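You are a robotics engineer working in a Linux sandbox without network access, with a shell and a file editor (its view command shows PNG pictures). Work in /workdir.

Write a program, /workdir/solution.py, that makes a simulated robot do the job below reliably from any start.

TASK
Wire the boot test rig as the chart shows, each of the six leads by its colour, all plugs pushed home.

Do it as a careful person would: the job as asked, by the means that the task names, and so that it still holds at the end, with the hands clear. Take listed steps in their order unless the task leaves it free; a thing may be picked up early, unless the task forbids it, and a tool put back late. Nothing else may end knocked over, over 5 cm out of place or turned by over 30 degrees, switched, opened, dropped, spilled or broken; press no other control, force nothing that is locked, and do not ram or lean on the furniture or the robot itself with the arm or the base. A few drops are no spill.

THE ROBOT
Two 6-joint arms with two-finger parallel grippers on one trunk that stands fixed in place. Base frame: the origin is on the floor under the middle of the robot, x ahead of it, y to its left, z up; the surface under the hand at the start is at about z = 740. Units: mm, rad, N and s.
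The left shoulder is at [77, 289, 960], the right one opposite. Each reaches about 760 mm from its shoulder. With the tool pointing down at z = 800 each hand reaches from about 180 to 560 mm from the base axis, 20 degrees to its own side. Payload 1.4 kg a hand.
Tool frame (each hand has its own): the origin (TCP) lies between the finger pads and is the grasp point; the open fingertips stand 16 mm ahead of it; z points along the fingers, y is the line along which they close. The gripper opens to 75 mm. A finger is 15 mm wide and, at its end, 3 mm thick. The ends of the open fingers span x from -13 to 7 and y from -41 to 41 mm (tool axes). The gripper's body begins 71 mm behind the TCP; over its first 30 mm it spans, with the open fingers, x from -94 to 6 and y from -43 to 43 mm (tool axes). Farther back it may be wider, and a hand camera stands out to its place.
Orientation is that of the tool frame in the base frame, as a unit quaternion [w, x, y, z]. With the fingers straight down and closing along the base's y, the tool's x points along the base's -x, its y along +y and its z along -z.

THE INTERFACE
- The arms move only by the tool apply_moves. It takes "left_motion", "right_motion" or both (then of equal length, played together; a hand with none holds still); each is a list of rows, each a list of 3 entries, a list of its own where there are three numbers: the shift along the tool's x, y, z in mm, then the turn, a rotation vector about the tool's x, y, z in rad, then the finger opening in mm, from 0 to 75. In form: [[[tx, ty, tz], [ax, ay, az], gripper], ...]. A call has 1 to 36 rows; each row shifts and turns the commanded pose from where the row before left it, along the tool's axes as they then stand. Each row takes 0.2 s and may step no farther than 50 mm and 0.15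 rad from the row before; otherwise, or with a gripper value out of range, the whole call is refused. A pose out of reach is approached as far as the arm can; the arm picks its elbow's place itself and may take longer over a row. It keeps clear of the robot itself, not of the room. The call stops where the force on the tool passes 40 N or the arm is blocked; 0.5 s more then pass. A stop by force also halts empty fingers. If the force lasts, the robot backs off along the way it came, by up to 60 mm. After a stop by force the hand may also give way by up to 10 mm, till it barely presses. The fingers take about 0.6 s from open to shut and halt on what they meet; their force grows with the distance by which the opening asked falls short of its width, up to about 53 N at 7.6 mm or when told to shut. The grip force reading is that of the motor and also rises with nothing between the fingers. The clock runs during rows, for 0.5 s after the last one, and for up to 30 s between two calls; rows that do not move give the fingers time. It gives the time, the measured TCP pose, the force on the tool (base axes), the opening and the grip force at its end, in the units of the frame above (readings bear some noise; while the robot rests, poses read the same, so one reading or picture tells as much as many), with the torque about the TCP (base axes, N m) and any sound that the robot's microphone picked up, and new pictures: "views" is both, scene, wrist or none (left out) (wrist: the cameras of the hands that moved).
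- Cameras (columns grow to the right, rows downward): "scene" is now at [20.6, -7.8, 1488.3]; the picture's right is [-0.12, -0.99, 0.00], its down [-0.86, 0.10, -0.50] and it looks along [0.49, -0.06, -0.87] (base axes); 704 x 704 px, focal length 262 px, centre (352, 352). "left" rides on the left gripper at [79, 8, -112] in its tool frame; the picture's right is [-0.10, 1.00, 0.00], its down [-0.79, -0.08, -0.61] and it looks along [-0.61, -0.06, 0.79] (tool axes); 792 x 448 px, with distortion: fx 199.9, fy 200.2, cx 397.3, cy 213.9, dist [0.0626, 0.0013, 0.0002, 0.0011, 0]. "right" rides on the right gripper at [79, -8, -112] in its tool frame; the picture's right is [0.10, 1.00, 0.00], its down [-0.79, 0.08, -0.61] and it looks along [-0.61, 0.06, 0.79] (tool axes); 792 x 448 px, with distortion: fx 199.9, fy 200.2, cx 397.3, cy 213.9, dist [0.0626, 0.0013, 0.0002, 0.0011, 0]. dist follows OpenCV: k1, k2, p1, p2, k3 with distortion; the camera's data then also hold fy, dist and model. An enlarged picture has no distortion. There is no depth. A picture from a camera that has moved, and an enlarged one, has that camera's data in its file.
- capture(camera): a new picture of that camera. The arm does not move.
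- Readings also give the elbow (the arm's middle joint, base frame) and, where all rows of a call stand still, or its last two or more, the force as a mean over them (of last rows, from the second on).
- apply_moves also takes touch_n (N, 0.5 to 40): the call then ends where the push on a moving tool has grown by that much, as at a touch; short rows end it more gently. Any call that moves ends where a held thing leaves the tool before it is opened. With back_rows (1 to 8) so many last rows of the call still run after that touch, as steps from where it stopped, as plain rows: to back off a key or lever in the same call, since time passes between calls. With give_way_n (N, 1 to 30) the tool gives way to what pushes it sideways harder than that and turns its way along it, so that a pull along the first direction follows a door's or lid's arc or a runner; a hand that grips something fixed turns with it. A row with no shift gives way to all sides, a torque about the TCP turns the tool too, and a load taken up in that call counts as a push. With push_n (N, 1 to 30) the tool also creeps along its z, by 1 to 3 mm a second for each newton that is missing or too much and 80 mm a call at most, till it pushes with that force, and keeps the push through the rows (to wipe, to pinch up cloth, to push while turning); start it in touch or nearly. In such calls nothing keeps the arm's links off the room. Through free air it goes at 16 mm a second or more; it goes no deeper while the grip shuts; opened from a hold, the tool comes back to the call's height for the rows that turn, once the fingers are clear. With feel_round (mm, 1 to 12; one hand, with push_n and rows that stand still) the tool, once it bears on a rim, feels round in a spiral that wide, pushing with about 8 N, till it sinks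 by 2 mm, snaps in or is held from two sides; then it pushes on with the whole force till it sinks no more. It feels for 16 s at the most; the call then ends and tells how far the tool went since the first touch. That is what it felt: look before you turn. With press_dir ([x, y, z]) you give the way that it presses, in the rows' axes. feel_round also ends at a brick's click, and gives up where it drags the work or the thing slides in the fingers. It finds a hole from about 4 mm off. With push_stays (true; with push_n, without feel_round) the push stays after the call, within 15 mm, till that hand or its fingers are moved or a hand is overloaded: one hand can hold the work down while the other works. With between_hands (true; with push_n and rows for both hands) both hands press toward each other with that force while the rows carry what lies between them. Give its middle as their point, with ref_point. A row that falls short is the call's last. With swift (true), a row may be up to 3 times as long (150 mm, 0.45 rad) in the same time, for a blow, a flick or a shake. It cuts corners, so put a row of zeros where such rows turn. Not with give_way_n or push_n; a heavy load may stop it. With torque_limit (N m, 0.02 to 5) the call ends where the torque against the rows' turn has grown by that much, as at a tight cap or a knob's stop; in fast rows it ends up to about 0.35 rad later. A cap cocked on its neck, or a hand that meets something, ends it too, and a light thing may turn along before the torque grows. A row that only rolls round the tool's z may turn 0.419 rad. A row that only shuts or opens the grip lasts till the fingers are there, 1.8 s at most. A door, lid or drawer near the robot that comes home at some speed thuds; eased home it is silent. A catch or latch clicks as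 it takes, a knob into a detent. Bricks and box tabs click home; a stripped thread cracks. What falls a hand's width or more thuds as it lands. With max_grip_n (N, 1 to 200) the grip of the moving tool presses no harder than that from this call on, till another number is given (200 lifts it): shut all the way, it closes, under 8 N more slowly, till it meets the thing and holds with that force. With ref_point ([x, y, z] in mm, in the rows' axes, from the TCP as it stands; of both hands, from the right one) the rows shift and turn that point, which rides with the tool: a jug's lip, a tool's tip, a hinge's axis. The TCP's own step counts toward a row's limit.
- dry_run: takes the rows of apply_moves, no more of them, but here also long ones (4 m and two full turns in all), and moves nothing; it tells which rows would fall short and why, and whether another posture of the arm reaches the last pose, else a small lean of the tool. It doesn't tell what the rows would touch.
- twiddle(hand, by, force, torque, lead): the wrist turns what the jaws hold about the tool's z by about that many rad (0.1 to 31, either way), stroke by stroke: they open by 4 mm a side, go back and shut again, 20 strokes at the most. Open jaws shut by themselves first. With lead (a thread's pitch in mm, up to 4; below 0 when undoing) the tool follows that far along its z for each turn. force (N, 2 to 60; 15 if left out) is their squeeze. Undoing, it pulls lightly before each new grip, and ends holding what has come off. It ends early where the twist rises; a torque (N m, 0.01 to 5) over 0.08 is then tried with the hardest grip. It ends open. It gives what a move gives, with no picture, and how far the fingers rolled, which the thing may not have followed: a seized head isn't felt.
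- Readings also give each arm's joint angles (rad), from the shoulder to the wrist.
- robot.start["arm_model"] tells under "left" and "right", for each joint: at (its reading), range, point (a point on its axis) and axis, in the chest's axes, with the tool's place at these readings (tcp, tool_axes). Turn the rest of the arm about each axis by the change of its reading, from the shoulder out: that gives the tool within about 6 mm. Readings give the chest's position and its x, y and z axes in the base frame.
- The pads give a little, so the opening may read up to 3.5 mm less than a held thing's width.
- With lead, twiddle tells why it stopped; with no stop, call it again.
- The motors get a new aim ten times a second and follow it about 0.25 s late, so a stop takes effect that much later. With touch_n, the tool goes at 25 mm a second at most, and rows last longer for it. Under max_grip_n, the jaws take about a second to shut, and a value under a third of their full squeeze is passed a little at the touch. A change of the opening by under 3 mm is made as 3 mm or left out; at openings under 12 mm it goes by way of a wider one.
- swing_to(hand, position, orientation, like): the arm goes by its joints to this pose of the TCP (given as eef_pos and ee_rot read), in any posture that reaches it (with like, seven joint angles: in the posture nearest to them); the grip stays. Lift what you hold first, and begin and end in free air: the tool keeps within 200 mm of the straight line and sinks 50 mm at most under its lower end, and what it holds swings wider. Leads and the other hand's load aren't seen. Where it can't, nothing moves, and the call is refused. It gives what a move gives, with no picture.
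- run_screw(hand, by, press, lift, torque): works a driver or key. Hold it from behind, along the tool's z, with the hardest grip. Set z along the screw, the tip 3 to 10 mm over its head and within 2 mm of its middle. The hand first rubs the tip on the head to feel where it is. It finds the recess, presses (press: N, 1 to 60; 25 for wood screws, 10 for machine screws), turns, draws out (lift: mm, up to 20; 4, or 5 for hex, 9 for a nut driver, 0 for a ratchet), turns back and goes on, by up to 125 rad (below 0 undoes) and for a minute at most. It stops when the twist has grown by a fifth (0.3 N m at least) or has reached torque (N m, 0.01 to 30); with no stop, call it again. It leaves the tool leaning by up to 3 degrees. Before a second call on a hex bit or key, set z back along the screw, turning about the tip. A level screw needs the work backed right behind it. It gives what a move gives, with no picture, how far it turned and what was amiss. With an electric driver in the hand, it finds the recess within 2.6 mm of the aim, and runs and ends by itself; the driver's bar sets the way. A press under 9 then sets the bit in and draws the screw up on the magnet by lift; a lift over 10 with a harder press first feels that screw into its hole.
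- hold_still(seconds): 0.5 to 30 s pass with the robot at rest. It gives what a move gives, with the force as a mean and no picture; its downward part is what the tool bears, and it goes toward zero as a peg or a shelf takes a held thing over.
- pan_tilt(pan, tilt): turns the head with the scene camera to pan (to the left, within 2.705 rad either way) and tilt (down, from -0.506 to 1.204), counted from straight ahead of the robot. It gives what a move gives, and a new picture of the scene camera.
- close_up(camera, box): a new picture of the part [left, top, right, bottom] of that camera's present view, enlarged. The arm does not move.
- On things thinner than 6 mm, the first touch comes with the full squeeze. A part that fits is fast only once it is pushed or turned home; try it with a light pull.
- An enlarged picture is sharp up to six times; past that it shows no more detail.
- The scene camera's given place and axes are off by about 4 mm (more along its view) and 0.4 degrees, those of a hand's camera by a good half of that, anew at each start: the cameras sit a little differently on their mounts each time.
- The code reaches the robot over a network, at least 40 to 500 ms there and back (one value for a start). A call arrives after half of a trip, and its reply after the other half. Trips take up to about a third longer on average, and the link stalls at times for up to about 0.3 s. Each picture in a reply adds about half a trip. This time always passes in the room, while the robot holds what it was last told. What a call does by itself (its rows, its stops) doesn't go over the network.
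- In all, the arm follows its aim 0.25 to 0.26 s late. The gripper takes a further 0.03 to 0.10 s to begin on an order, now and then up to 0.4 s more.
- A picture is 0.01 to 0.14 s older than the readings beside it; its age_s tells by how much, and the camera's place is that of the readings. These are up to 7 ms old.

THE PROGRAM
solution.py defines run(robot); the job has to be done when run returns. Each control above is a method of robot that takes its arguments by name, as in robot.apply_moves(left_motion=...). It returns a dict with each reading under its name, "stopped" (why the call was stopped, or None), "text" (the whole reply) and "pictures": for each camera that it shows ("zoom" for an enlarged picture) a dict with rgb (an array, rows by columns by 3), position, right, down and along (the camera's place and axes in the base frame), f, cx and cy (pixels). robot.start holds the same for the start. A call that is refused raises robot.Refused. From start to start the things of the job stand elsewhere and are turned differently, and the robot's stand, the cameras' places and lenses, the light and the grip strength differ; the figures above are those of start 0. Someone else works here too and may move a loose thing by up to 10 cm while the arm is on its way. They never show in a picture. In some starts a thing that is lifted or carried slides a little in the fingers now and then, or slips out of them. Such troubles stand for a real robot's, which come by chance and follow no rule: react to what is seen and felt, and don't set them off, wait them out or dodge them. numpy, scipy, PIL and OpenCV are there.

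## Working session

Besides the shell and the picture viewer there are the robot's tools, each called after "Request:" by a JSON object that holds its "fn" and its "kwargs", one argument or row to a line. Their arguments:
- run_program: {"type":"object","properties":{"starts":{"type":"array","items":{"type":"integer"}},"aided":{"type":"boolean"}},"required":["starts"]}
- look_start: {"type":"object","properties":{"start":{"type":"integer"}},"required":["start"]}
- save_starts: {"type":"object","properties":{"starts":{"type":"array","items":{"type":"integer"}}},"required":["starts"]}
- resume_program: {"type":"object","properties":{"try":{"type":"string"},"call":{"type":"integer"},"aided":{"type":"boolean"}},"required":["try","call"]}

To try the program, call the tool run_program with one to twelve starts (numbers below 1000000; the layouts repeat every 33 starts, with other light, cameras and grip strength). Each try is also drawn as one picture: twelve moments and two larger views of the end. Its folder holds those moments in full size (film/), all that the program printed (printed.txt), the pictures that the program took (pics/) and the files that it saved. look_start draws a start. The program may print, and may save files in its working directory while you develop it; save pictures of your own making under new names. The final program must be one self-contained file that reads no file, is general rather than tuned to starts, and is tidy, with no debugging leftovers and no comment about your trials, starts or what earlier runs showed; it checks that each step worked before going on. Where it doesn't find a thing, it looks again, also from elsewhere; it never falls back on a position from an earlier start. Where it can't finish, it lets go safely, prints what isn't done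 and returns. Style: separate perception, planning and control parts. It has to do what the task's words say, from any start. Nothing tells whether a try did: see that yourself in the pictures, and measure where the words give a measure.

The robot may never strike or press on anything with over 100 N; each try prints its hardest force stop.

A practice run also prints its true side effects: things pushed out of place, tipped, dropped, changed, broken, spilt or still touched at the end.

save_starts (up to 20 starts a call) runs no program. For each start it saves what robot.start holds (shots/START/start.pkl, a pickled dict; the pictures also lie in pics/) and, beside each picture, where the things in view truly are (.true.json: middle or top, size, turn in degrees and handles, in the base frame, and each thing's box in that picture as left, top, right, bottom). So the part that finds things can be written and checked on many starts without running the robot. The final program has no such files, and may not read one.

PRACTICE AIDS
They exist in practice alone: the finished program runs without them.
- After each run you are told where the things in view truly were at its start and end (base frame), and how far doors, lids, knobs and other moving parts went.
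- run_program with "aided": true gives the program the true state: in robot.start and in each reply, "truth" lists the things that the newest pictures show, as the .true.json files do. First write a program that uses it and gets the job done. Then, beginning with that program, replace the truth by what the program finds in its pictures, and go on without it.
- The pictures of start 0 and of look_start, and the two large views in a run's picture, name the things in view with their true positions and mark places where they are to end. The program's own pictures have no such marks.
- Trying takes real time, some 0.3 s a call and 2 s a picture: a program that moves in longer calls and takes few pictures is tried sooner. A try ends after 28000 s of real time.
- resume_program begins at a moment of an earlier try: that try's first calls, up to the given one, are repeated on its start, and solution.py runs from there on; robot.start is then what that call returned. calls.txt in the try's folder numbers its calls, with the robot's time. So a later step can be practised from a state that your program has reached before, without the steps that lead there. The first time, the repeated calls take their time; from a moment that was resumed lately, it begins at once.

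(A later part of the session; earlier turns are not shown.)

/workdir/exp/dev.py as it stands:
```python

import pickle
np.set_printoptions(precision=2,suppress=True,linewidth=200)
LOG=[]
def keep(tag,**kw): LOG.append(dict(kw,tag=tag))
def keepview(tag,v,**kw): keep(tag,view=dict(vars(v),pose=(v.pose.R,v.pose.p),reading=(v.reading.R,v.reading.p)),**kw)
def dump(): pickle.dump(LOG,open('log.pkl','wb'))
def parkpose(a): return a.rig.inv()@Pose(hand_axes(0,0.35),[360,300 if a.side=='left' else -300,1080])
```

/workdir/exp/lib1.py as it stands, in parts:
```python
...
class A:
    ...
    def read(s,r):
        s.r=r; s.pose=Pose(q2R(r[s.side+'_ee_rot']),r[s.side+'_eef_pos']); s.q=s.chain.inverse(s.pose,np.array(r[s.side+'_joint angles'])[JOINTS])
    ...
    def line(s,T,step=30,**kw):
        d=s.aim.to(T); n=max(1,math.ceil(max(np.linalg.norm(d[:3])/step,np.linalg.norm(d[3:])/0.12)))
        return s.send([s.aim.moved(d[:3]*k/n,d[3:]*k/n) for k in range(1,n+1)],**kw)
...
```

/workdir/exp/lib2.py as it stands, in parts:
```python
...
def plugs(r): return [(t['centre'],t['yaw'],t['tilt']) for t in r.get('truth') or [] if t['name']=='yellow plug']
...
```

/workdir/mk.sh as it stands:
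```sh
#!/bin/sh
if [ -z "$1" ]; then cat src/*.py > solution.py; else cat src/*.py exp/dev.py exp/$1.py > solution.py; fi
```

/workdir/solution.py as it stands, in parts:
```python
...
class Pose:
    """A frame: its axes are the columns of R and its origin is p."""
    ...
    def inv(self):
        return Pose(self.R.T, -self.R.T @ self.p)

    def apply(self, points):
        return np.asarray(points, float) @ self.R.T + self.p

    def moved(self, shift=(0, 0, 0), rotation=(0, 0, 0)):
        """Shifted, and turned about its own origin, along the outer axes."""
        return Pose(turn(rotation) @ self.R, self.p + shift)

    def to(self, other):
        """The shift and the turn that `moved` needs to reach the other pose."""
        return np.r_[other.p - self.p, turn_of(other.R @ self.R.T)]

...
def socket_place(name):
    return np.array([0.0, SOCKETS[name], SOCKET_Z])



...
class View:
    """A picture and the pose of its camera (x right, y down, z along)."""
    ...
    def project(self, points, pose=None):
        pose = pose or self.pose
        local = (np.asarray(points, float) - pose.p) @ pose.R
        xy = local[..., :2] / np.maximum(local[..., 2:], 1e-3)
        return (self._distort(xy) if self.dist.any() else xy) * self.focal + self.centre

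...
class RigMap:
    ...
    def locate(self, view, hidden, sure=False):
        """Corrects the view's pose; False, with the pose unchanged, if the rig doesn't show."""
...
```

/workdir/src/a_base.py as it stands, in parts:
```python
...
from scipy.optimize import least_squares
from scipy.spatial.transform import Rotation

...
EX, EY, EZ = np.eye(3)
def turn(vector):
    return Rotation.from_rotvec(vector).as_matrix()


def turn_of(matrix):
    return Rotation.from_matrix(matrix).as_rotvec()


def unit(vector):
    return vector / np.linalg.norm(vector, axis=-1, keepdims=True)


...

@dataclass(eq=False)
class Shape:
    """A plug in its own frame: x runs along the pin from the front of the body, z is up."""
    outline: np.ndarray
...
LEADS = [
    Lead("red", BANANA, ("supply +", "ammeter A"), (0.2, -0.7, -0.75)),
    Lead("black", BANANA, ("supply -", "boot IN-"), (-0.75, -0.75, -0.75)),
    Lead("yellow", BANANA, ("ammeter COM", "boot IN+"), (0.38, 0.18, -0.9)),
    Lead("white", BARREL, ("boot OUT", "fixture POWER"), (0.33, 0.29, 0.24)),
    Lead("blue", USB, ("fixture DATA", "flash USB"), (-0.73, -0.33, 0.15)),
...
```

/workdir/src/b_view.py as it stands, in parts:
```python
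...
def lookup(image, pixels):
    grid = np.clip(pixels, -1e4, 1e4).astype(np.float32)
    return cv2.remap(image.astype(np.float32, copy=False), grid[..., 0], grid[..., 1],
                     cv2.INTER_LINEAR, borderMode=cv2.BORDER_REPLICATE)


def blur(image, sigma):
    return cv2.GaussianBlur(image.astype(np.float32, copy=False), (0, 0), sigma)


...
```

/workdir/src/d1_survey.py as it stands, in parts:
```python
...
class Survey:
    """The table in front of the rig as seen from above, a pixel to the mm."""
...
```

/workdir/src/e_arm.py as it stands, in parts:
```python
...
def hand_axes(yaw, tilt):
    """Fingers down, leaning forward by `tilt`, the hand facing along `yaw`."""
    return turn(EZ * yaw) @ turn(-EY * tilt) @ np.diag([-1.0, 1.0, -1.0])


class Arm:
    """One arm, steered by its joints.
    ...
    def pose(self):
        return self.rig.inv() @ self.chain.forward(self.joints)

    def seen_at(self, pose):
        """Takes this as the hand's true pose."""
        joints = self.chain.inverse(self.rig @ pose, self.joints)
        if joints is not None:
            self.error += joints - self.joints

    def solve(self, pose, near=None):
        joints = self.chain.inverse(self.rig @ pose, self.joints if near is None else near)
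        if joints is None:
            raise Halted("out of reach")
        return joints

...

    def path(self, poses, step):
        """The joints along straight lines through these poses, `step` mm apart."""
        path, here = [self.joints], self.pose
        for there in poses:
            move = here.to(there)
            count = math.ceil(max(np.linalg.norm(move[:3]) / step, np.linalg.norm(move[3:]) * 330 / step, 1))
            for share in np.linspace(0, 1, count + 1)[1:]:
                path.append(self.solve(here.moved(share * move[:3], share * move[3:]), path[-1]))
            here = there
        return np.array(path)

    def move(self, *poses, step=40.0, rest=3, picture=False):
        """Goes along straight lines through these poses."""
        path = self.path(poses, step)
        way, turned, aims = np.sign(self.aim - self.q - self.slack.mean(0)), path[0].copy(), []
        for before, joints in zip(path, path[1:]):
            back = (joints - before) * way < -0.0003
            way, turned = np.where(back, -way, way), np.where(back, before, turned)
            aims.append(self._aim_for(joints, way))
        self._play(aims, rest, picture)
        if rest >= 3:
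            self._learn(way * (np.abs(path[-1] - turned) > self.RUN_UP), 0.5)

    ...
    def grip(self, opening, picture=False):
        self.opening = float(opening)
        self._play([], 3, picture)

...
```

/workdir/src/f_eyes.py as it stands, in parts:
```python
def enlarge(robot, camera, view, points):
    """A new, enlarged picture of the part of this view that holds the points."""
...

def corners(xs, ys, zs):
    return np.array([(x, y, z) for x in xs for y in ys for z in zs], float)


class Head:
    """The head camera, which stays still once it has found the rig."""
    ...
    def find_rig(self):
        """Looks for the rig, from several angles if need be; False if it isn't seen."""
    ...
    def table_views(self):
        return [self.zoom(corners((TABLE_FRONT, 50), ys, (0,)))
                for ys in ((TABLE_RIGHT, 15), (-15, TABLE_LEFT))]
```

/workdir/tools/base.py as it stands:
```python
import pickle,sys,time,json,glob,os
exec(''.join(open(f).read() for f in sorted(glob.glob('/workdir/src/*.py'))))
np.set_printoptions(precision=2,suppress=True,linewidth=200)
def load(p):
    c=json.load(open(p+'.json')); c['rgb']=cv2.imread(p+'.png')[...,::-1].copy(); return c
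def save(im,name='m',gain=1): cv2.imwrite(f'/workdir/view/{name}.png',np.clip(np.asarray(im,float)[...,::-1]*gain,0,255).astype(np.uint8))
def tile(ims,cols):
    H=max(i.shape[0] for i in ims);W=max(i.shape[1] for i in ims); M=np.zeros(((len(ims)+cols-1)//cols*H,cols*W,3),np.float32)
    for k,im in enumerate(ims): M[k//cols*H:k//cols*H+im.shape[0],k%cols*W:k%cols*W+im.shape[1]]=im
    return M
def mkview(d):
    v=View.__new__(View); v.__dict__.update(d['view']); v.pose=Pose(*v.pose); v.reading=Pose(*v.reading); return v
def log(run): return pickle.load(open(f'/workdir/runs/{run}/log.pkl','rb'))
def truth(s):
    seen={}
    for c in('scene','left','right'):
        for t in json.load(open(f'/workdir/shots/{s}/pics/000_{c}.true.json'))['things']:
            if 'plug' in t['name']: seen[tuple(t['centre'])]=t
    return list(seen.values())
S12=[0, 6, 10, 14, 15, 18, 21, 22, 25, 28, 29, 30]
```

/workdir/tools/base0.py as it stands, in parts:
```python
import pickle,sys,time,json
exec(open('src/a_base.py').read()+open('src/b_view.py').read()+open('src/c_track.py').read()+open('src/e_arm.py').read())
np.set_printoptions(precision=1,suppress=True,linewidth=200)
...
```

```bash
cd /workdir && python - <<'EOF'
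s=open('src/e_arm.py').read()
old=s[s.index('    def path(self, poses, step):'):s.index('    def move(self')]
new='''    def path(self, poses, step):
        """The joints along straight lines through these poses, `step` mm apart and slowing at the end."""
        path, here = [self.joints], self.pose
        for there in poses:
            move = here.to(there)
            length = max(np.linalg.norm(move[:3]), np.linalg.norm(move[3:]) * 330, 1e-3)
            left = [n * step for n in (0.5, 0.2, 0.06) if n * step < length * 0.7] if there is poses[-1] else []
            far = left.pop(0) if left else 0.0
            left = [*np.linspace(length, far, math.ceil((length - far) / step) + 1)[1:], *left] + [0.0] * (far > 0)
            for share in 1 - np.array(left) / length:
                path.append(self.solve(here.moved(share * move[:3], share * move[3:]), path[-1]))
            here = there
        return np.array(path)

'''
s=s.replace(old,new)
open('src/e_arm.py','w').write(s)
EOF
cat >> src/f_eyes.py <<'EOF'


class Wrist:
    """The camera on a hand. Each look at the rig tells the arm where it truly is."""

    def __init__(self, arm):
        self.arm = arm
        self.mount = arm.reading.inv() @ View(arm.robot.start["pictures"][arm.side]).reading
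        self.rig_map = self.located_at = None

    def _own_shadow(self, view):
        """The part of the picture that the gripper hides."""
        half = self.arm.width / 2
        outline = [(0, half + 5, 20), (10, half + 24, -45), (18, 48, -62), (45, 40, -105)]
        outline += [(x, -y, z) for x, y, z in outline[::-1]]
        mask = np.zeros(view.rgb.shape[:2], np.uint8)
        cv2.fillPoly(mask, [view.project(outline, self.mount).astype(np.int32)], 1)
        return mask > 0

    def look(self):
        """The present view, and whether the rig shows in it."""
        arm = self.arm
        pictures = arm.reply.get("pictures") or {}
        if arm.side not in pictures:
            pictures = arm.robot.capture(camera=arm.side)["pictures"]
        view = View(pictures[arm.side])
        view.pose = arm.pose @ self.mount
        near = self.located_at is not None and np.linalg.norm(self.located_at - view.pose.p) < 60
        hidden = self._own_shadow(view)
        located = (near and self.rig_map.locate(view, hidden, sure=True)) or self.rig_map.locate(view, hidden)
        if located:
            arm.seen_at(view.pose @ self.mount.inv())
            self.located_at = view.pose.p
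        return view, located

    def zoom(self, view, points):
        return enlarge(self.arm.robot, self.arm.side, view, points)
EOF
cat >> exp/dev.py <<'EOF'
def setup(robot):
    arms={s:Arm(robot,s) for s in('left','right')}; wr={s:Wrist(a) for s,a in arms.items()}
    for a in arms.values(): a.move(parkpose(a))
    h=Head(robot); assert h.find_rig(); keepview('scene',h.view,rig=(h.rig.R,h.rig.p),faces=h.rig_map.faces)
    for s in arms: arms[s].rig=h.rig; wr[s].rig_map=h.rig_map
    return arms,wr,h
def survey(h):
    vs=h.table_views()
    for v in vs: keepview('table',v)
    return Survey(vs)
def pp(P): return (P.R,P.p)
def dlook(w,tag,**kw):
    a=w.arm; before=a.pose; v,ok=w.look(); d=before.to(a.pose)
    print(f'  {tag} ok={ok} p={a.pose.p} corr={d[:3]} {np.degrees(d[3:])}')
    keepview(tag,v,ok=ok,side=a.side,tool=pp(a.pose),width=a.width,mount=pp(w.mount),truth=a.reply.get('truth'),**kw); return v
def dzoom(w,v,pts,tag,**kw):
    z=w.zoom(v,pts); keepview(tag,z,side=w.arm.side,tool=pp(w.arm.pose),width=w.arm.width,**kw); return z
EOF
cat > exp/e11.py <<'EOF'
def grasp_pose(plug,tilt=math.radians(30),dyaw=0):
    R=hand_axes(plug.pose.yaw+dyaw,tilt); tcp=plug.pose.apply([-18,0,0]); tcp[2]=-(R@[4,0,16])[2]
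    return Pose(R,tcp)
def box(P,sh): return P.apply(corners((-sh.body-sh.boot-4,sh.pin+4),(-12,12),(-8,8)))
def run(robot):
  try:
    arms,wr,h=setup(robot); S=survey(h)
    for side,name,k in (('right','white',1),('right','blue',0),('right','green',0),('left','yellow',0),('left','black',1),('left','red',1)):
        a,w=arms[side],wr[side]; plugs=sorted([p for p in S.plugs if p.lead.name==name],key=lambda p:-p.pose.p[1]); p=plugs[k]; sh=p.lead.shape
        print(name,p.pose.p,p.pose.yaw); kw=dict(name=name,plug=pp(p.pose))
        g=grasp_pose(p); a.opening=30.
        a.move(g.moved([0,0,130]),picture=True); v=dlook(w,'high',**kw)
        if name in('white','blue','green','yellow'):
            sgn=1 if side=='left' else -1
            for dy in (-sgn*0.9,):
                try:
                    g2=grasp_pose(p,tilt=math.radians(5),dyaw=dy); g2=g2.moved(g2.R@[-25,0,0]+[0,0,50])
                    a.move(g2.moved([0,0,40]),g2,picture=True); v=dlook(w,'side',**kw); dzoom(w,v,box(p.pose,sh),'sidez',**kw)
                except Halted as e: print('halted',e)
        a.move(g.moved([0,0,60]),g.moved([0,0,30]),picture=True); v=dlook(w,'hover',**kw); dzoom(w,v,box(p.pose,sh),'hoverz',**kw)
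        a.move(g,step=15,picture=True); v=dlook(w,'down',**kw); print('   err',g.to(a.pose)[:3]); dzoom(w,v,box(p.pose,sh),'downz',**kw)
        a.grip(0,picture=True); v=dlook(w,'shut',**kw); print('   width',a.width); dzoom(w,v,box(p.pose,sh),'shutz',**kw)
        held=a.pose.inv()@p.pose; kw['held']=pp(held)
        a.move(g.moved([0,0,30]),step=15,picture=True); v=dlook(w,'lift',**kw); dzoom(w,v,box(a.pose@held,sh),'liftz',**kw)
        sock=socket_place(p.lead.sockets[k]); kw['sock']=sock
        for x in (-25,-8):
            goal=Pose(np.eye(3),sock+[x-sh.pin,0,0])@held.inv()
            a.move(goal,step=25,picture=True); v=dlook(w,'front',**kw); print('   err',goal.to(a.pose)[:3]); dzoom(w,v,box(a.pose@held,sh),'frontz',**kw)
        a.move(g.moved([0,0,30]),g.moved([0,0,2]),step=25); a.grip(30); a.move(g.moved([0,0,130]))
  finally: dump()
EOF
./mk.sh e11 && python -c "import ast;ast.parse(open('solution.py').read())"
```

```text
(no output)
```

Request:
{"fn": "run_program", "kwargs": {
  "starts": [0],
  "aided": true
}}

```text
start 0: the program ran to its end; ended at 268 s after 114 calls; force stops 0; side effects: none; picture: runs/015_start0/film.png
truly, at the start (base frame, mm): red lead middle [319.0, 253.0, 744.0]; red plug middle [395.0, 315.0, 746.0], turned -68.0 degrees; red plug middle [417.0, 259.0, 746.0], turned -70.0 degrees; black lead middle [295.0, 204.0, 743.0]; black plug middle [394.0, 197.0, 746.0], turned -110.0 degrees; black plug middle [372.0, 142.0, 746.0], turned -112.0 degrees; yellow lead middle [337.0, 38.0, 742.0]; yellow plug middle [433.0, 58.0, 746.0], turned -96.0 degrees; yellow plug middle [427.0, -2.0, 746.0], turned -96.0 degrees; white lead middle [336.0, -83.0, 742.0]; white plug middle [424.0, -46.0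, 746.0], turned -86.0 degrees; white plug middle [428.0, -106.0, 746.0], turned -86.0 degrees; blue lead middle [270.0, -268.0, 742.0]; blue plug middle [354.0, -223.0, 744.0], turned -80.0 degrees; blue plug middle [365.0, -282.0, 744.0], turned -80.0 degrees; green lead middle [290.0, -416.0, 742.0]
truly, at the end (base frame, mm): red lead middle [327.0, 237.0, 743.0]; red plug middle [393.0, 314.0, 746.0], turned -55.0 degrees; red plug middle [418.0, 261.0, 746.0], turned -59.0 degrees; black lead middle [291.0, 196.0, 743.0]; black plug middle [380.0, 162.0, 747.0], turned -127.0 degrees; black plug middle [366.0, 144.0, 747.0], turned -103.0 degrees; yellow lead middle [339.0, 50.0, 742.0]; yellow plug middle [433.0, 64.0, 746.0], turned -98.0 degrees; yellow plug middle [427.0, -1.0, 746.0], turned -109.0 degrees; white lead middle [336.0, -85.0, 742.0]; white plug middle [424.0, -46.0, 746.0], turned -86.0 degrees; white plug middle [428.0, -109.0, 746.0], turned -86.0 degrees; blue lead middle [271.0, -267.0, 742.0]; blue plug middle [351.0, -227.0, 744.0], turned -82.0 degrees; blue plug middle [369.0, -282.0, 744.0], turned -88.0 degrees; green lead middle [288.0, -410.0, 742.0]
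8.5 ] corr=[ 2.16 -2.64  3.75] [ 0.    0.01 -0.25]
   err [ 3.53 -2.4   4.43]
  front ok=True p=[ -41.64 -169.83   45.52] corr=[0.35 0.12 0.32] [-0.01 -0.1   0.05]
   err [-0.75  2.76  1.45]
yellow [-45.97  91.88   6.06] -0.06981317007977353
  high ok=True p=[-62.12 100.39 138.29] corr=[ 4.78  6.96 -5.66] [ 5.02  1.62 -1.79]
  side ok=True p=[-49.51  65.76  73.06] corr=[ 0.   -5.29  4.05] [ 0.61 -0.03 -0.04]
  hover ok=True p=[-70.95 102.95  43.73] corr=[-4.54  8.54 -0.31] [-0.34  0.13 -0.16]
  down ok=True p=[-62.94  92.81  17.98] corr=[ 0.32 -0.37  1.64] [-0.03  0.32 -0.04]
   err [ 0.99 -0.32  2.13]
  shut ok=True p=[-62.5   92.44  17.97] corr=[-0.09 -0.07 -0.2 ] [ 0.02 -0.19  0.01]
   width 13.0
  lift ok=True p=[-66.22  94.66  40.84] corr=[-0.49  0.43 -2.57] [ 0.04 -0.03  0.  ]
  front ok=True p=[-61.59 160.82  42.94] corr=[-0.95 -1.98 -0.24] [-0.13  0.05  0.07]
   err [-4.06  0.42 -2.97]
  front ok=True p=[-42.57 160.91  45.46] corr=[ 0.   -0.89  0.58] [-0.04  0.05  0.09]
   err [-2.04  0.51 -0.45]
black [-108.68  172.23    6.06] -0.34906585039886584
  high ok=True p=[-125.92  178.1   140.53] corr=[-1.18  0.26 -9.36] [ 0.03 -0.21 -0.02]
  hover ok=True p=[-124.6   178.73   48.6 ] corr=[ 2.26 -1.34  4.6 ] [0.12 0.16 0.06]
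  down ok=True p=[-125.67  178.84   16.97] corr=[ 0.66 -0.18  2.44] [-0.15 -0.12 -0.05]
   err [-0.07  0.45  1.11]
  shut ok=True p=[-125.65  178.62   16.88] corr=[-0.14  0.15  0.05] [-0.02  0.03 -0.1 ]
   width 13.0
  lift ok=True p=[-125.64  178.27   43.93] corr=[-0.6   0.45 -3.05] [0.12 0.11 0.12]
  front ok=True p=[-56.87  95.08  50.1 ] corr=[3.96 1.68 4.97] [ 0.02 -0.02 -0.04]
   err [2.26 1.88 5.28]
  front ok=True p=[-41.78  92.88  45.42] corr=[ 0.12 -1.01  0.55] [-0.11  0.08 -0.11]
   err [ 0.35 -0.32  0.6 ]
red [-62.   299.41   6.06] 0.34906585039886584
  high ok=True p=[-81.68 288.63 133.46] corr=[-1.91 -4.64 -9.08] [-0.29  0.07  0.03]
  hover ok=True p=[-75.34 292.53  50.64] corr=[ 0.92 -1.08  4.33] [ 0.08 -0.3   0.16]
  down ok=True p=[-76.6  293.44  17.66] corr=[ 1.44 -0.75  2.03] [-0.04  0.28 -0.24]
   err [2.31 0.18 1.8 ]
  shut ok=True p=[-76.78 293.43  18.01] corr=[-0.35  0.03  0.37] [-0.04  0.28  0.19]
   width 13.0
  lift ok=True p=[-79.37 294.02  42.45] corr=[-1.03  0.61 -2.97] [-0.06 -0.21 -0.03]
  front ok=True p=[-54.54 210.54  47.42] corr=[2.13 1.68 1.68] [ 0.27 -0.24  0.09]
   err [2.39 2.11 1.47]
  front ok=True p=[-40.05 208.46  45.4 ] corr=[ 0.43 -0.47  0.64] [-0.11  0.06 -0.05]
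   err [-0.12  0.02 -0.55]
```

```bash
cd /workdir && head -42 runs/015_start0/printed.txt; cat > tools/t18.py <<'EOF'
exec(open('tools/base.py').read())
L=log('015_start0')
ims=[]
for name in sys.argv[1].split(','):
    for d in L:
        if d.get('name')==name and d['tag'] in sys.argv[2].split(','): ims.append(mkview(d).rgb)
save(tile(ims,int(sys.argv[3])),gain=1.2)
EOF
python tools/t18.py white,blue,green,yellow sidez 2
```

```text
white [-47.16 -70.74   6.06] 0.06981317007977318
  high ok=True p=[-68.58 -80.41 136.34] corr=[-4.5  -7.   -7.68] [-1.02  3.51  1.61]
  side ok=True p=[-49.24 -51.24  73.23] corr=[ 1.01 -1.73  3.31] [-0.9   0.01  0.06]
  hover ok=True p=[-66.79 -72.05  41.56] corr=[-0.22  0.56 -0.97] [ 0.75 -0.05  0.24]
  down ok=True p=[-65.85 -72.45  16.37] corr=[ 0.66 -0.05  0.2 ] [ 0.01 -0.   -0.06]
   err [-0.74 -0.46  0.52]
  shut ok=True p=[-65.78 -72.39  16.19] corr=[0.01 0.09 0.04] [ 0.11 -0.13  0.18]
   width 13.0
  lift ok=True p=[-68.17 -73.23  43.29] corr=[-1.09 -0.19 -1.11] [-0.03  0.24 -0.09]
  front ok=True p=[-54.61 -68.69  44.75] corr=[0.47 0.78 1.01] [-0.04 -0.1   0.04]
   err [-0.91 -0.34  0.62]
  front ok=True p=[-37.33 -68.2   43.18] corr=[-0.33  0.74  0.16] [-0.01  0.11 -0.02]
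   err [-0.63  0.15 -0.94]
blue [-124.25 -185.53    4.5 ] 0.13962634015954636
  high ok=True p=[-146.41 -187.36  141.85] corr=[-0.66 -0.29 -6.52] [ 0.26 -0.14 -0.09]
  side ok=True p=[-127.59 -167.98   74.63] corr=[ 1.66 -1.59  6.68] [-0.94 -0.01  0.  ]
  hover ok=True p=[-142.81 -188.7    41.34] corr=[ 0.81  2.87 -2.32] [ 0.78 -0.28  0.44]
  down ok=True p=[-142.6  -190.16   16.13] corr=[ 0.85 -0.48  1.58] [ 0.08  0.28 -0.07]
   err [-0.52 -2.12  0.27]
  shut ok=True p=[-142.16 -189.61   15.96] corr=[ 0.11  0.01 -0.24] [-0.02 -0.18 -0.04]
   width 15.1
  lift ok=True p=[-141.41 -189.27   43.39] corr=[-1.17 -0.11 -2.09] [-0.02 -0.11  0.02]
  front ok=True p=[ -54.6  -121.69   51.57] corr=[-0.64  0.42  4.79] [-0.2   0.32  0.15]
   err [ 0.7  -0.14  6.11]
  front ok=True p=[ -37.32 -120.53   46.61] corr=[0.29 0.48 0.42] [ 0.1   0.1  -0.12]
   err [0.98 1.02 1.15]
green [-128.85 -299.69    5.2 ] 0.5585053606381853
  high ok=True p=[-144.77 -304.46  137.01] corr=[-0.11  4.2  -5.3 ] [ 0.1   0.56 -0.09]
  side ok=True p=[-132.76 -288.53   71.7 ] corr=[ 2.63 -3.61  4.15] [-0.31 -0.53  0.03]
  hover ok=True p=[-144.37 -307.63   45.15] corr=[-1.32  3.16 -1.36] [0.51 0.17 0.3 ]
  down ok=False p=[-144.98 -309.61   15.19] corr=[0. 0. 0.] [0. 0. 0.]
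   err [-0.86 -0.38 -0.66]
  shut ok=False p=[-144.55 -310.2    15.27] corr=[0. 0. 0.] [0. 0. 0.]
   width 10.4
  lift ok=True p=[-142.07 -309.34   45.45] corr=[-0.21  0.01 -0.64] [0.17 0.1  0.2 ]
  front ok=True p=[ -54.35 -175.     48.5 ] corr=[ 2.16 -2.64  3.75] [ 0.    0.01 -0.25]
   err [ 3.53 -2.4   4.43]
  front ok=True p=[ -41.64 -169.83   45.52] corr=[0.35 0.12 0.32] [-0.01 -0.1   0.05]
   err [-0.75  2.76  1.45]
yellow [-45.97  91.88   6.06] -0.06981317007977353
  high ok=True p=[-62.12 100.39 138.29] corr=[ 4.78  6.96 -5.66] [ 5.02  1.62 -1.79]
  side ok=True p=[-49.51  65.76  73.06] corr=[ 0.   -5.29  4.05] [ 0.61 -0.03 -0.04]
```

View /workdir/view/m.png

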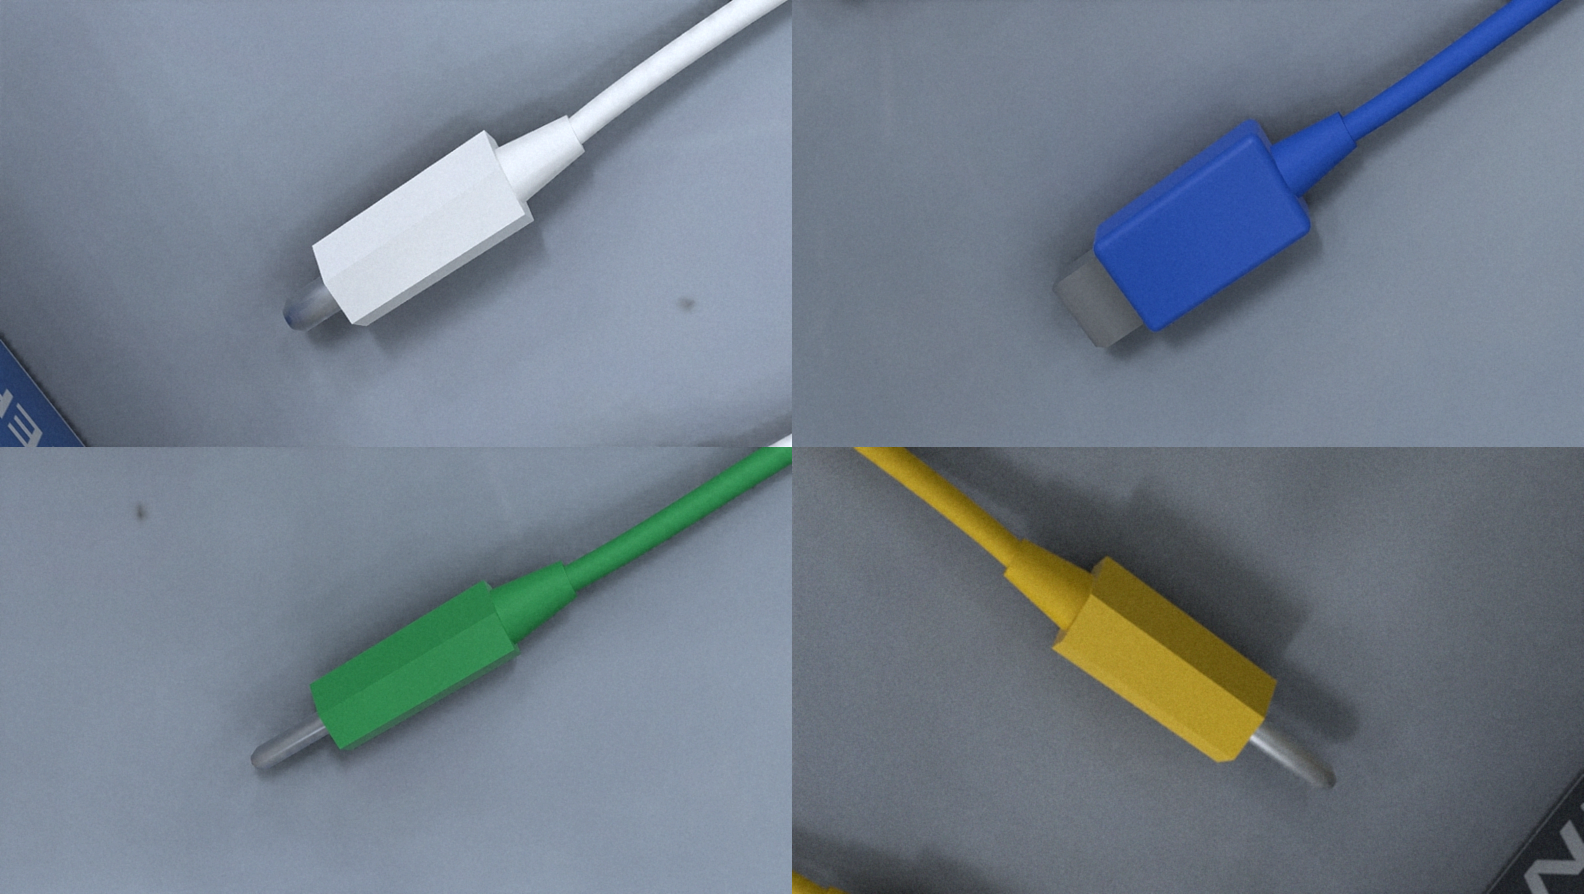

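```bash
cd /workdir && cat > tools/t18.py <<'EOF'
exec(open('tools/base.py').read())
L=log('015_start0')
ims=[]
for tag,k in (('hoverz',0),('shutz',0),('liftz',0),('frontz',1)):
  for name in 'white,blue,green,yellow,black,red'.split(','):
    d=[d for d in L if d.get('name')==name and d['tag']==tag][k]
    im=mkview(d).rgb; ims.append(im[:,396-160:396+160])
save(tile(ims,6),gain=1.3)
EOF
python tools/t18.py
```

```text
(no output)
```

View /workdir/view/m.png

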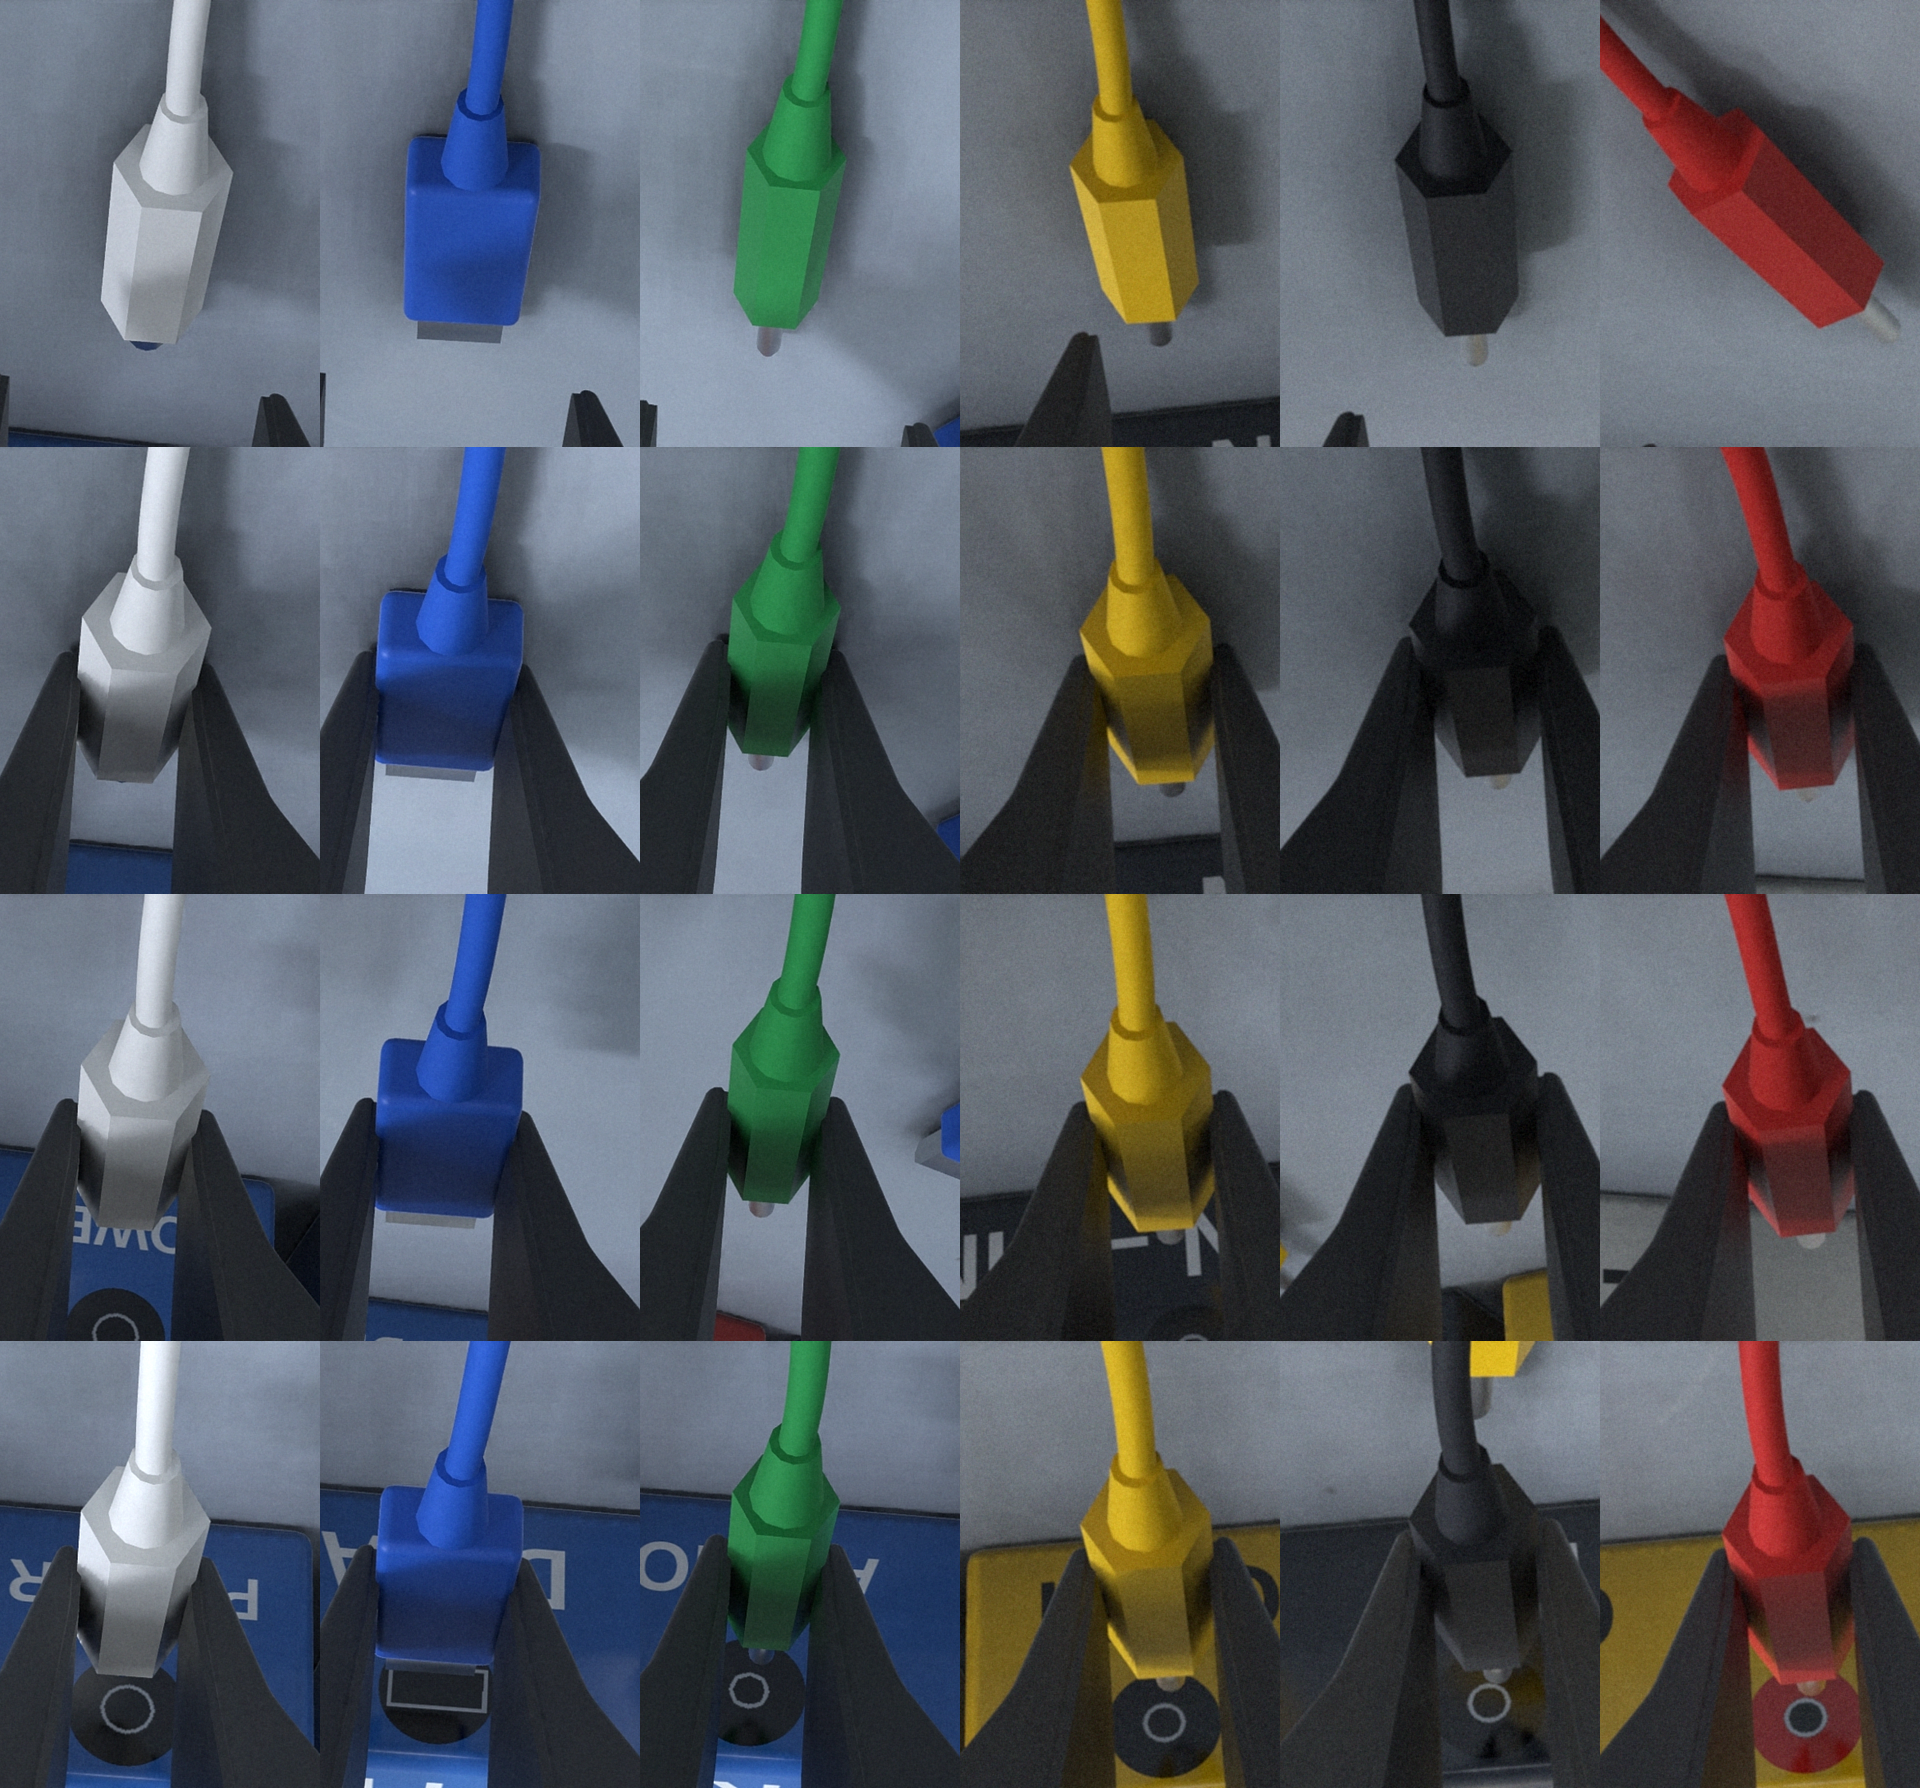

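```bash
cd /workdir && python - <<'EOF'
s=open('src/a_base.py').read()
old=s[s.index('\n@dataclass(eq=False)\nclass Shape'):s.index('@dataclass(eq=False)\nclass Lead')]
new='''class Solid:
    """A convex part: the planes of its faces, and its edges with the two faces that meet in each."""

    def __init__(self, vertices):
        hull = ConvexHull(vertices)
        self.planes = hull.equations
        ends, faces = [], []
        for face, others in enumerate(hull.neighbors):
            for corner, other in enumerate(others):
                if other > face and self.planes[face, :3] @ self.planes[other, :3] < 0.999:
                    ends.append(hull.points[np.delete(hull.simplices[face], corner)])
                    faces.append((face, other))
        self.ends, self.faces = np.array(ends), np.array(faces)

    def edges_from(self, eye):
        """The outline and the sharp edges that face the eye."""
        facing = (self.planes @ np.r_[eye, 1] > 0)[self.faces]
        sharp = self.planes[self.faces, :3].prod(1).sum(1) < 0.6
        return self.ends[(facing[:, 0] != facing[:, 1]) | (facing.all(1) & sharp)]

    def hides(self, points, eye):
        here, slope = points @ self.planes[:, :3].T + self.planes[:, 3] + 0.05, (eye - points) @ self.planes[:, :3].T
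        meet = -here / np.where(np.abs(slope) < 1e-9, 1e-9, slope)
        return np.where(slope < 0, meet, 0).max(1).clip(0) < np.where(slope >= 0, meet, 1).min(1)


def corners(xs, ys, zs):
    return np.array([(x, y, z) for x in xs for y in ys for z in zs], float)


def rod(sides, *stations):
    """The vertices of a rod along x that has these (x, radius)."""
    angles = np.arange(sides) * 2 * math.pi / sides
    return np.array([(x, r * math.cos(a), r * math.sin(a)) for x, r in stations for a in angles])


def rounded(box, radius):
    ball = unit(np.delete(corners(*[(-1, 0, 1)] * 3), 13, 0)) * radius
    return ((box - radius * np.sign(box - box.mean(0)))[:, None] + ball).reshape(-1, 3)


class Shape:
    """A plug in its own frame: x runs along the pin from the front of the body, z is up."""

    def __init__(self, body, pin, boot):
        self.body, self.pin = -body[:, 0].min(), pin[:, 0].max()
        self.width, self.height = np.ptp(body[:, 1:], axis=0)
        self.boot = boot[0]
        self.round = len(pin) > 8
        rear = -self.body - self.boot
        self.parts = [Solid(body), Solid(pin), Solid(rod(12, (-self.body, boot[1]), (rear, boot[2])))]
        self.cord = Solid(rod(8, (rear, 2.0), (rear - 25, 3.5)))


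def round_plug(radius, body, pin, pin_radius, boot):
    tip = [(pin - pin_radius * (1 - math.sin(a)), pin_radius * math.cos(a)) for a in (0, 0.6, 1.2)]
    return Shape(rod(6, (0, radius), (-body, radius)), rod(12, (0, pin_radius), *tip), boot)


BANANA = round_plug(7.0, 26.0, 16.0, 2.0, (12.0, 4.4, 2.9))
BARREL = round_plug(7.0, 26.0, 10.0, 2.75, (12.0, 4.4, 2.9))
JACK = round_plug(5.5, 24.0, 14.0, 1.75, (12.0, 4.4, 2.9))
USB = Shape(rounded(corners((-24, 0), (-8, 8), (-4.5, 4.5)), 1.2), corners((0, 11), (-6, 6), (-2.25, 2.25)), (12.0, 4.0, 2.9))


'''
s=s.replace(old,new).replace('from scipy.spatial.transform','from scipy.spatial import ConvexHull\nfrom scipy.spatial.transform')
open('src/a_base.py','w').write(s)
s=open('src/f_eyes.py').read()
s=s.replace('''def corners(xs, ys, zs):
    return np.array([(x, y, z) for x in xs for y in ys for z in zs], float)


''','')
open('src/f_eyes.py','w').write(s)
EOF
cat > src/d2_fit.py <<'EOF'


class EdgeFit:
    """Fits a plug's shape to the edges in an enlarged picture.

    Moves of the plug are a shift and a turn about the middle of its body, along its own axes.
    """

    def __init__(self, view, shape):
        self.view, self.shape = view, shape
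        self.log = np.log(view.rgb.astype(np.float32) + 20)
        self.middle = -EX * shape.body / 2

    def _moved(self, pose, move):
        rotation = turn(move[3:])
        return pose @ Pose(rotation, move[:3] + self.middle - rotation @ self.middle)

    def _pieces(self, pose, samples):
        """Short pieces of the edges in sight: their points, and their normals in the picture."""
        eye, shape = pose.inv().apply(self.view.pose.p), self.shape
        pieces = []
        for start, end in np.vstack([part.edges_from(eye) for part in shape.parts]):
            length = np.linalg.norm(end - start)
            count = round(length / 2.6)
            shares = (np.arange(count)[:, None] + np.linspace(0.15, 0.85, samples)) / max(count, 1)
            pieces += list(start + shares[..., None] * (end - start))
        pieces = np.array(pieces)
        hidden = np.any([part.hides(pieces.reshape(-1, 3), eye) for part in (*shape.parts, shape.cord)], 0)
        pieces = pieces[~hidden.reshape(-1, samples).any(1)]
        pixels = self.view.project(pose.apply(pieces))
        return pieces, unit(pixels[:, -1] - pixels[:, 0])[:, ::-1] * (1, -1)

    def _scores(self, image, pose, moves, reach):
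        """How well the edges match after each of these moves."""
        pieces, normals = self._pieces(pose, 2)
        points = (pieces - self.middle).reshape(-1, 3) @ turn(moves[:, 3:]).transpose(0, 2, 1)
        pixels = self.view.project(pose.apply(points + moves[:, None, :3] + self.middle))
        side = np.repeat(normals, 2, 0) * reach
        step = lookup(image, pixels + side) - lookup(image, pixels - side)
        step = np.linalg.norm(step[:, ::2] + step[:, 1::2], axis=-1) / 2
        return (step / (step + 0.15)).mean(1)

    def search(self, pose, spread, count=4000):
        """The best matches for moves of about this spread, by ever narrower random draws."""
        chance, spread = np.random.default_rng(1), np.array(spread, float)
        scale = self.view.focal[0] / np.linalg.norm(self.view.pose.p - pose.p)
        moves = chance.uniform(-1, 1, (count, 6)) * spread
        jitter = np.minimum(spread / 3, np.repeat([1.2, 0.06], 3))
        for width, kept in ((0.8, 40), (0.5, 20), (0.3, 10), (0.2, 4)):
            scores = self._scores(blur(self.log, 0.7 * width * scale), pose, moves, width * scale)
            moves = moves[np.argsort(-scores)[:kept]]
            if kept > 4:
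                children = np.repeat(moves, 1200 // kept, 0)
                moves = np.vstack([moves, children + chance.normal(size=children.shape) * jitter * width])
        return [self._moved(pose, move) for move in moves]

    def measure(self, image, pose, reach):
        """The pieces, their normals, how far off the nearest edge lies and how clear it is."""
        pieces, normals = self._pieces(pose, 7)
        offsets = np.arange(-reach - 1.5, reach + 1.6, 0.5)
        pixels = self.view.project(pose.apply(pieces))
        across = pixels[:, :, None] + offsets[:, None] * normals[:, None, None]
        profile = lookup(image, across.reshape(-1, len(offsets), 2)).reshape(len(pieces), 7, -1, 3).mean(1)
        step = np.linalg.norm(profile[:, 4:] - profile[:, :-4], axis=-1)
        left, centre, right = step[:, :-2], step[:, 1:-1], step[:, 2:]
        offsets = offsets[3:-3]
        clear = centre / (centre + 0.08) * (centre >= left) * (centre > right) * (centre > 0.025)
        best = np.arange(len(pieces)), np.argmax(clear * np.exp(-(offsets / reach) ** 2), 1)
        between = (right - left)[best] / np.maximum(2 * centre - left - right, 1e-6)[best] / 4
        return pieces, normals, offsets[best[1]] + np.clip(between, -0.25, 0.25), clear[best]

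    def refine(self, pose, expected, spread):
        """The pose that fits the edges best, and the share of the edges that it explains."""
        image, steps = blur(self.log, 0.8), np.repeat([0.01, 0.001], 3)
        for reach in (5, 4, 3, 2.5, 2, 2):
            pieces, normals, off, clear = self.measure(image, pose, reach)
            points = pieces[:, 3]
            here = self.view.project(pose.apply(points))
            slopes = np.array([((self.view.project(self._moved(pose, move).apply(points)) - here) * normals).sum(1)
                               for move in np.diag(steps)]).T / steps
            apart = expected.inv() @ pose
            prior = np.r_[apart.apply(self.middle) - self.middle, turn_of(apart.R)]
            move = np.zeros(6)
            for _ in range(4):
                weight = clear / (1 + ((off - slopes @ move) / (0.35 * reach)) ** 2)
                normal = slopes.T @ (slopes * weight[:, None]) + np.diag(1 / np.square(spread))
                move = np.linalg.solve(normal, slopes.T @ (weight * off) - prior / np.square(spread))
            pose = self._moved(pose, move)
        return pose, float(np.mean((np.abs(off - slopes @ move) < 1.2) * np.minimum(2 * clear, 1)))

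    def find(self, expected, reach, spread):
        """The plug's pose within `reach` of the expected one, and its match (0 to 1)."""
        fits = [self.refine(pose, expected, spread) for pose in self.search(expected, reach)]
        return max(fits, key=lambda fit: fit[1])
EOF
cat >> tools/base.py <<'EOF'
def drawfit(v,sh,pose,k=2,half=130,gain=1.3):
    E=EdgeFit(v,sh); pieces,n=E._pieces(pose,2); px=v.project(pose.apply(pieces)); c=v.project(pose.apply(E.middle))
    M=np.float32([[k,0,k*(half-c[0])],[0,k,k*(half*1.3-c[1])]])
    im=np.clip(cv2.warpAffine(v.rgb,M,(2*half*k,int(2.6*half*k)),flags=cv2.INTER_CUBIC)*gain,0,255).astype(np.uint8)
    for a,b in px@M[:,:2].T+M[:,2]: cv2.line(im,tuple((a*16).astype(int).tolist()),tuple((b*16).astype(int).tolist()),(255,0,255),1,cv2.LINE_AA,4)
    return im
LD={l.name:l for l in LEADS}
EOF
cat > tools/t19.py <<'EOF'
exec(open('tools/base.py').read())
L=log('015_start0'); ims=[]
for tag in ('sidez','hoverz'):
  for d in L:
    if d['tag']!=tag or d['name'] in('red','black'): continue
    v=mkview(d); sh=LD[d['name']].shape; P=Pose(*d['plug']); P.p[2]=sh.height/2
    t=time.time(); q,m=EdgeFit(v,sh).find(P,(8,8,0.5,0,0,0.2),(20,20,1,0.05,0.05,1)); t=time.time()-t
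    print(tag,d['name'],round(t,2),round(m,2),P.to(q)[:3],np.degrees(P.to(q)[3:]))
    ims.append(drawfit(v,sh,q,k=1,half=200))
save(tile(ims,4))
EOF
python tools/t19.py
```

```text
sidez white 0.38 0.59 [-3.47  0.78 -0.34] [0.04 0.37 0.51]
sidez blue 0.2 0.59 [-2.02 -0.08 -0.85] [0.66 0.91 2.34]
sidez green 0.22 0.55 [ 0.3  -2.21  2.2 ] [ 1.48 -0.37 -1.35]
sidez yellow 0.27 0.73 [-3.08  0.18  0.06] [-0.27 -1.95 -1.14]
hoverz white 0.27 0.71 [-2.63  0.9  -0.83] [-0.18  1.76  0.4 ]
hoverz blue 0.22 0.72 [-2.68 -0.34 -1.62] [0.54 0.02 1.98]
hoverz green 0.26 0.47 [-4.4  -3.78  0.62] [ 0.59  1.04 -0.75]
hoverz yellow 0.3 0.77 [-2.67 -0.22 -0.6 ] [-0.29  0.72 -1.8 ]
```

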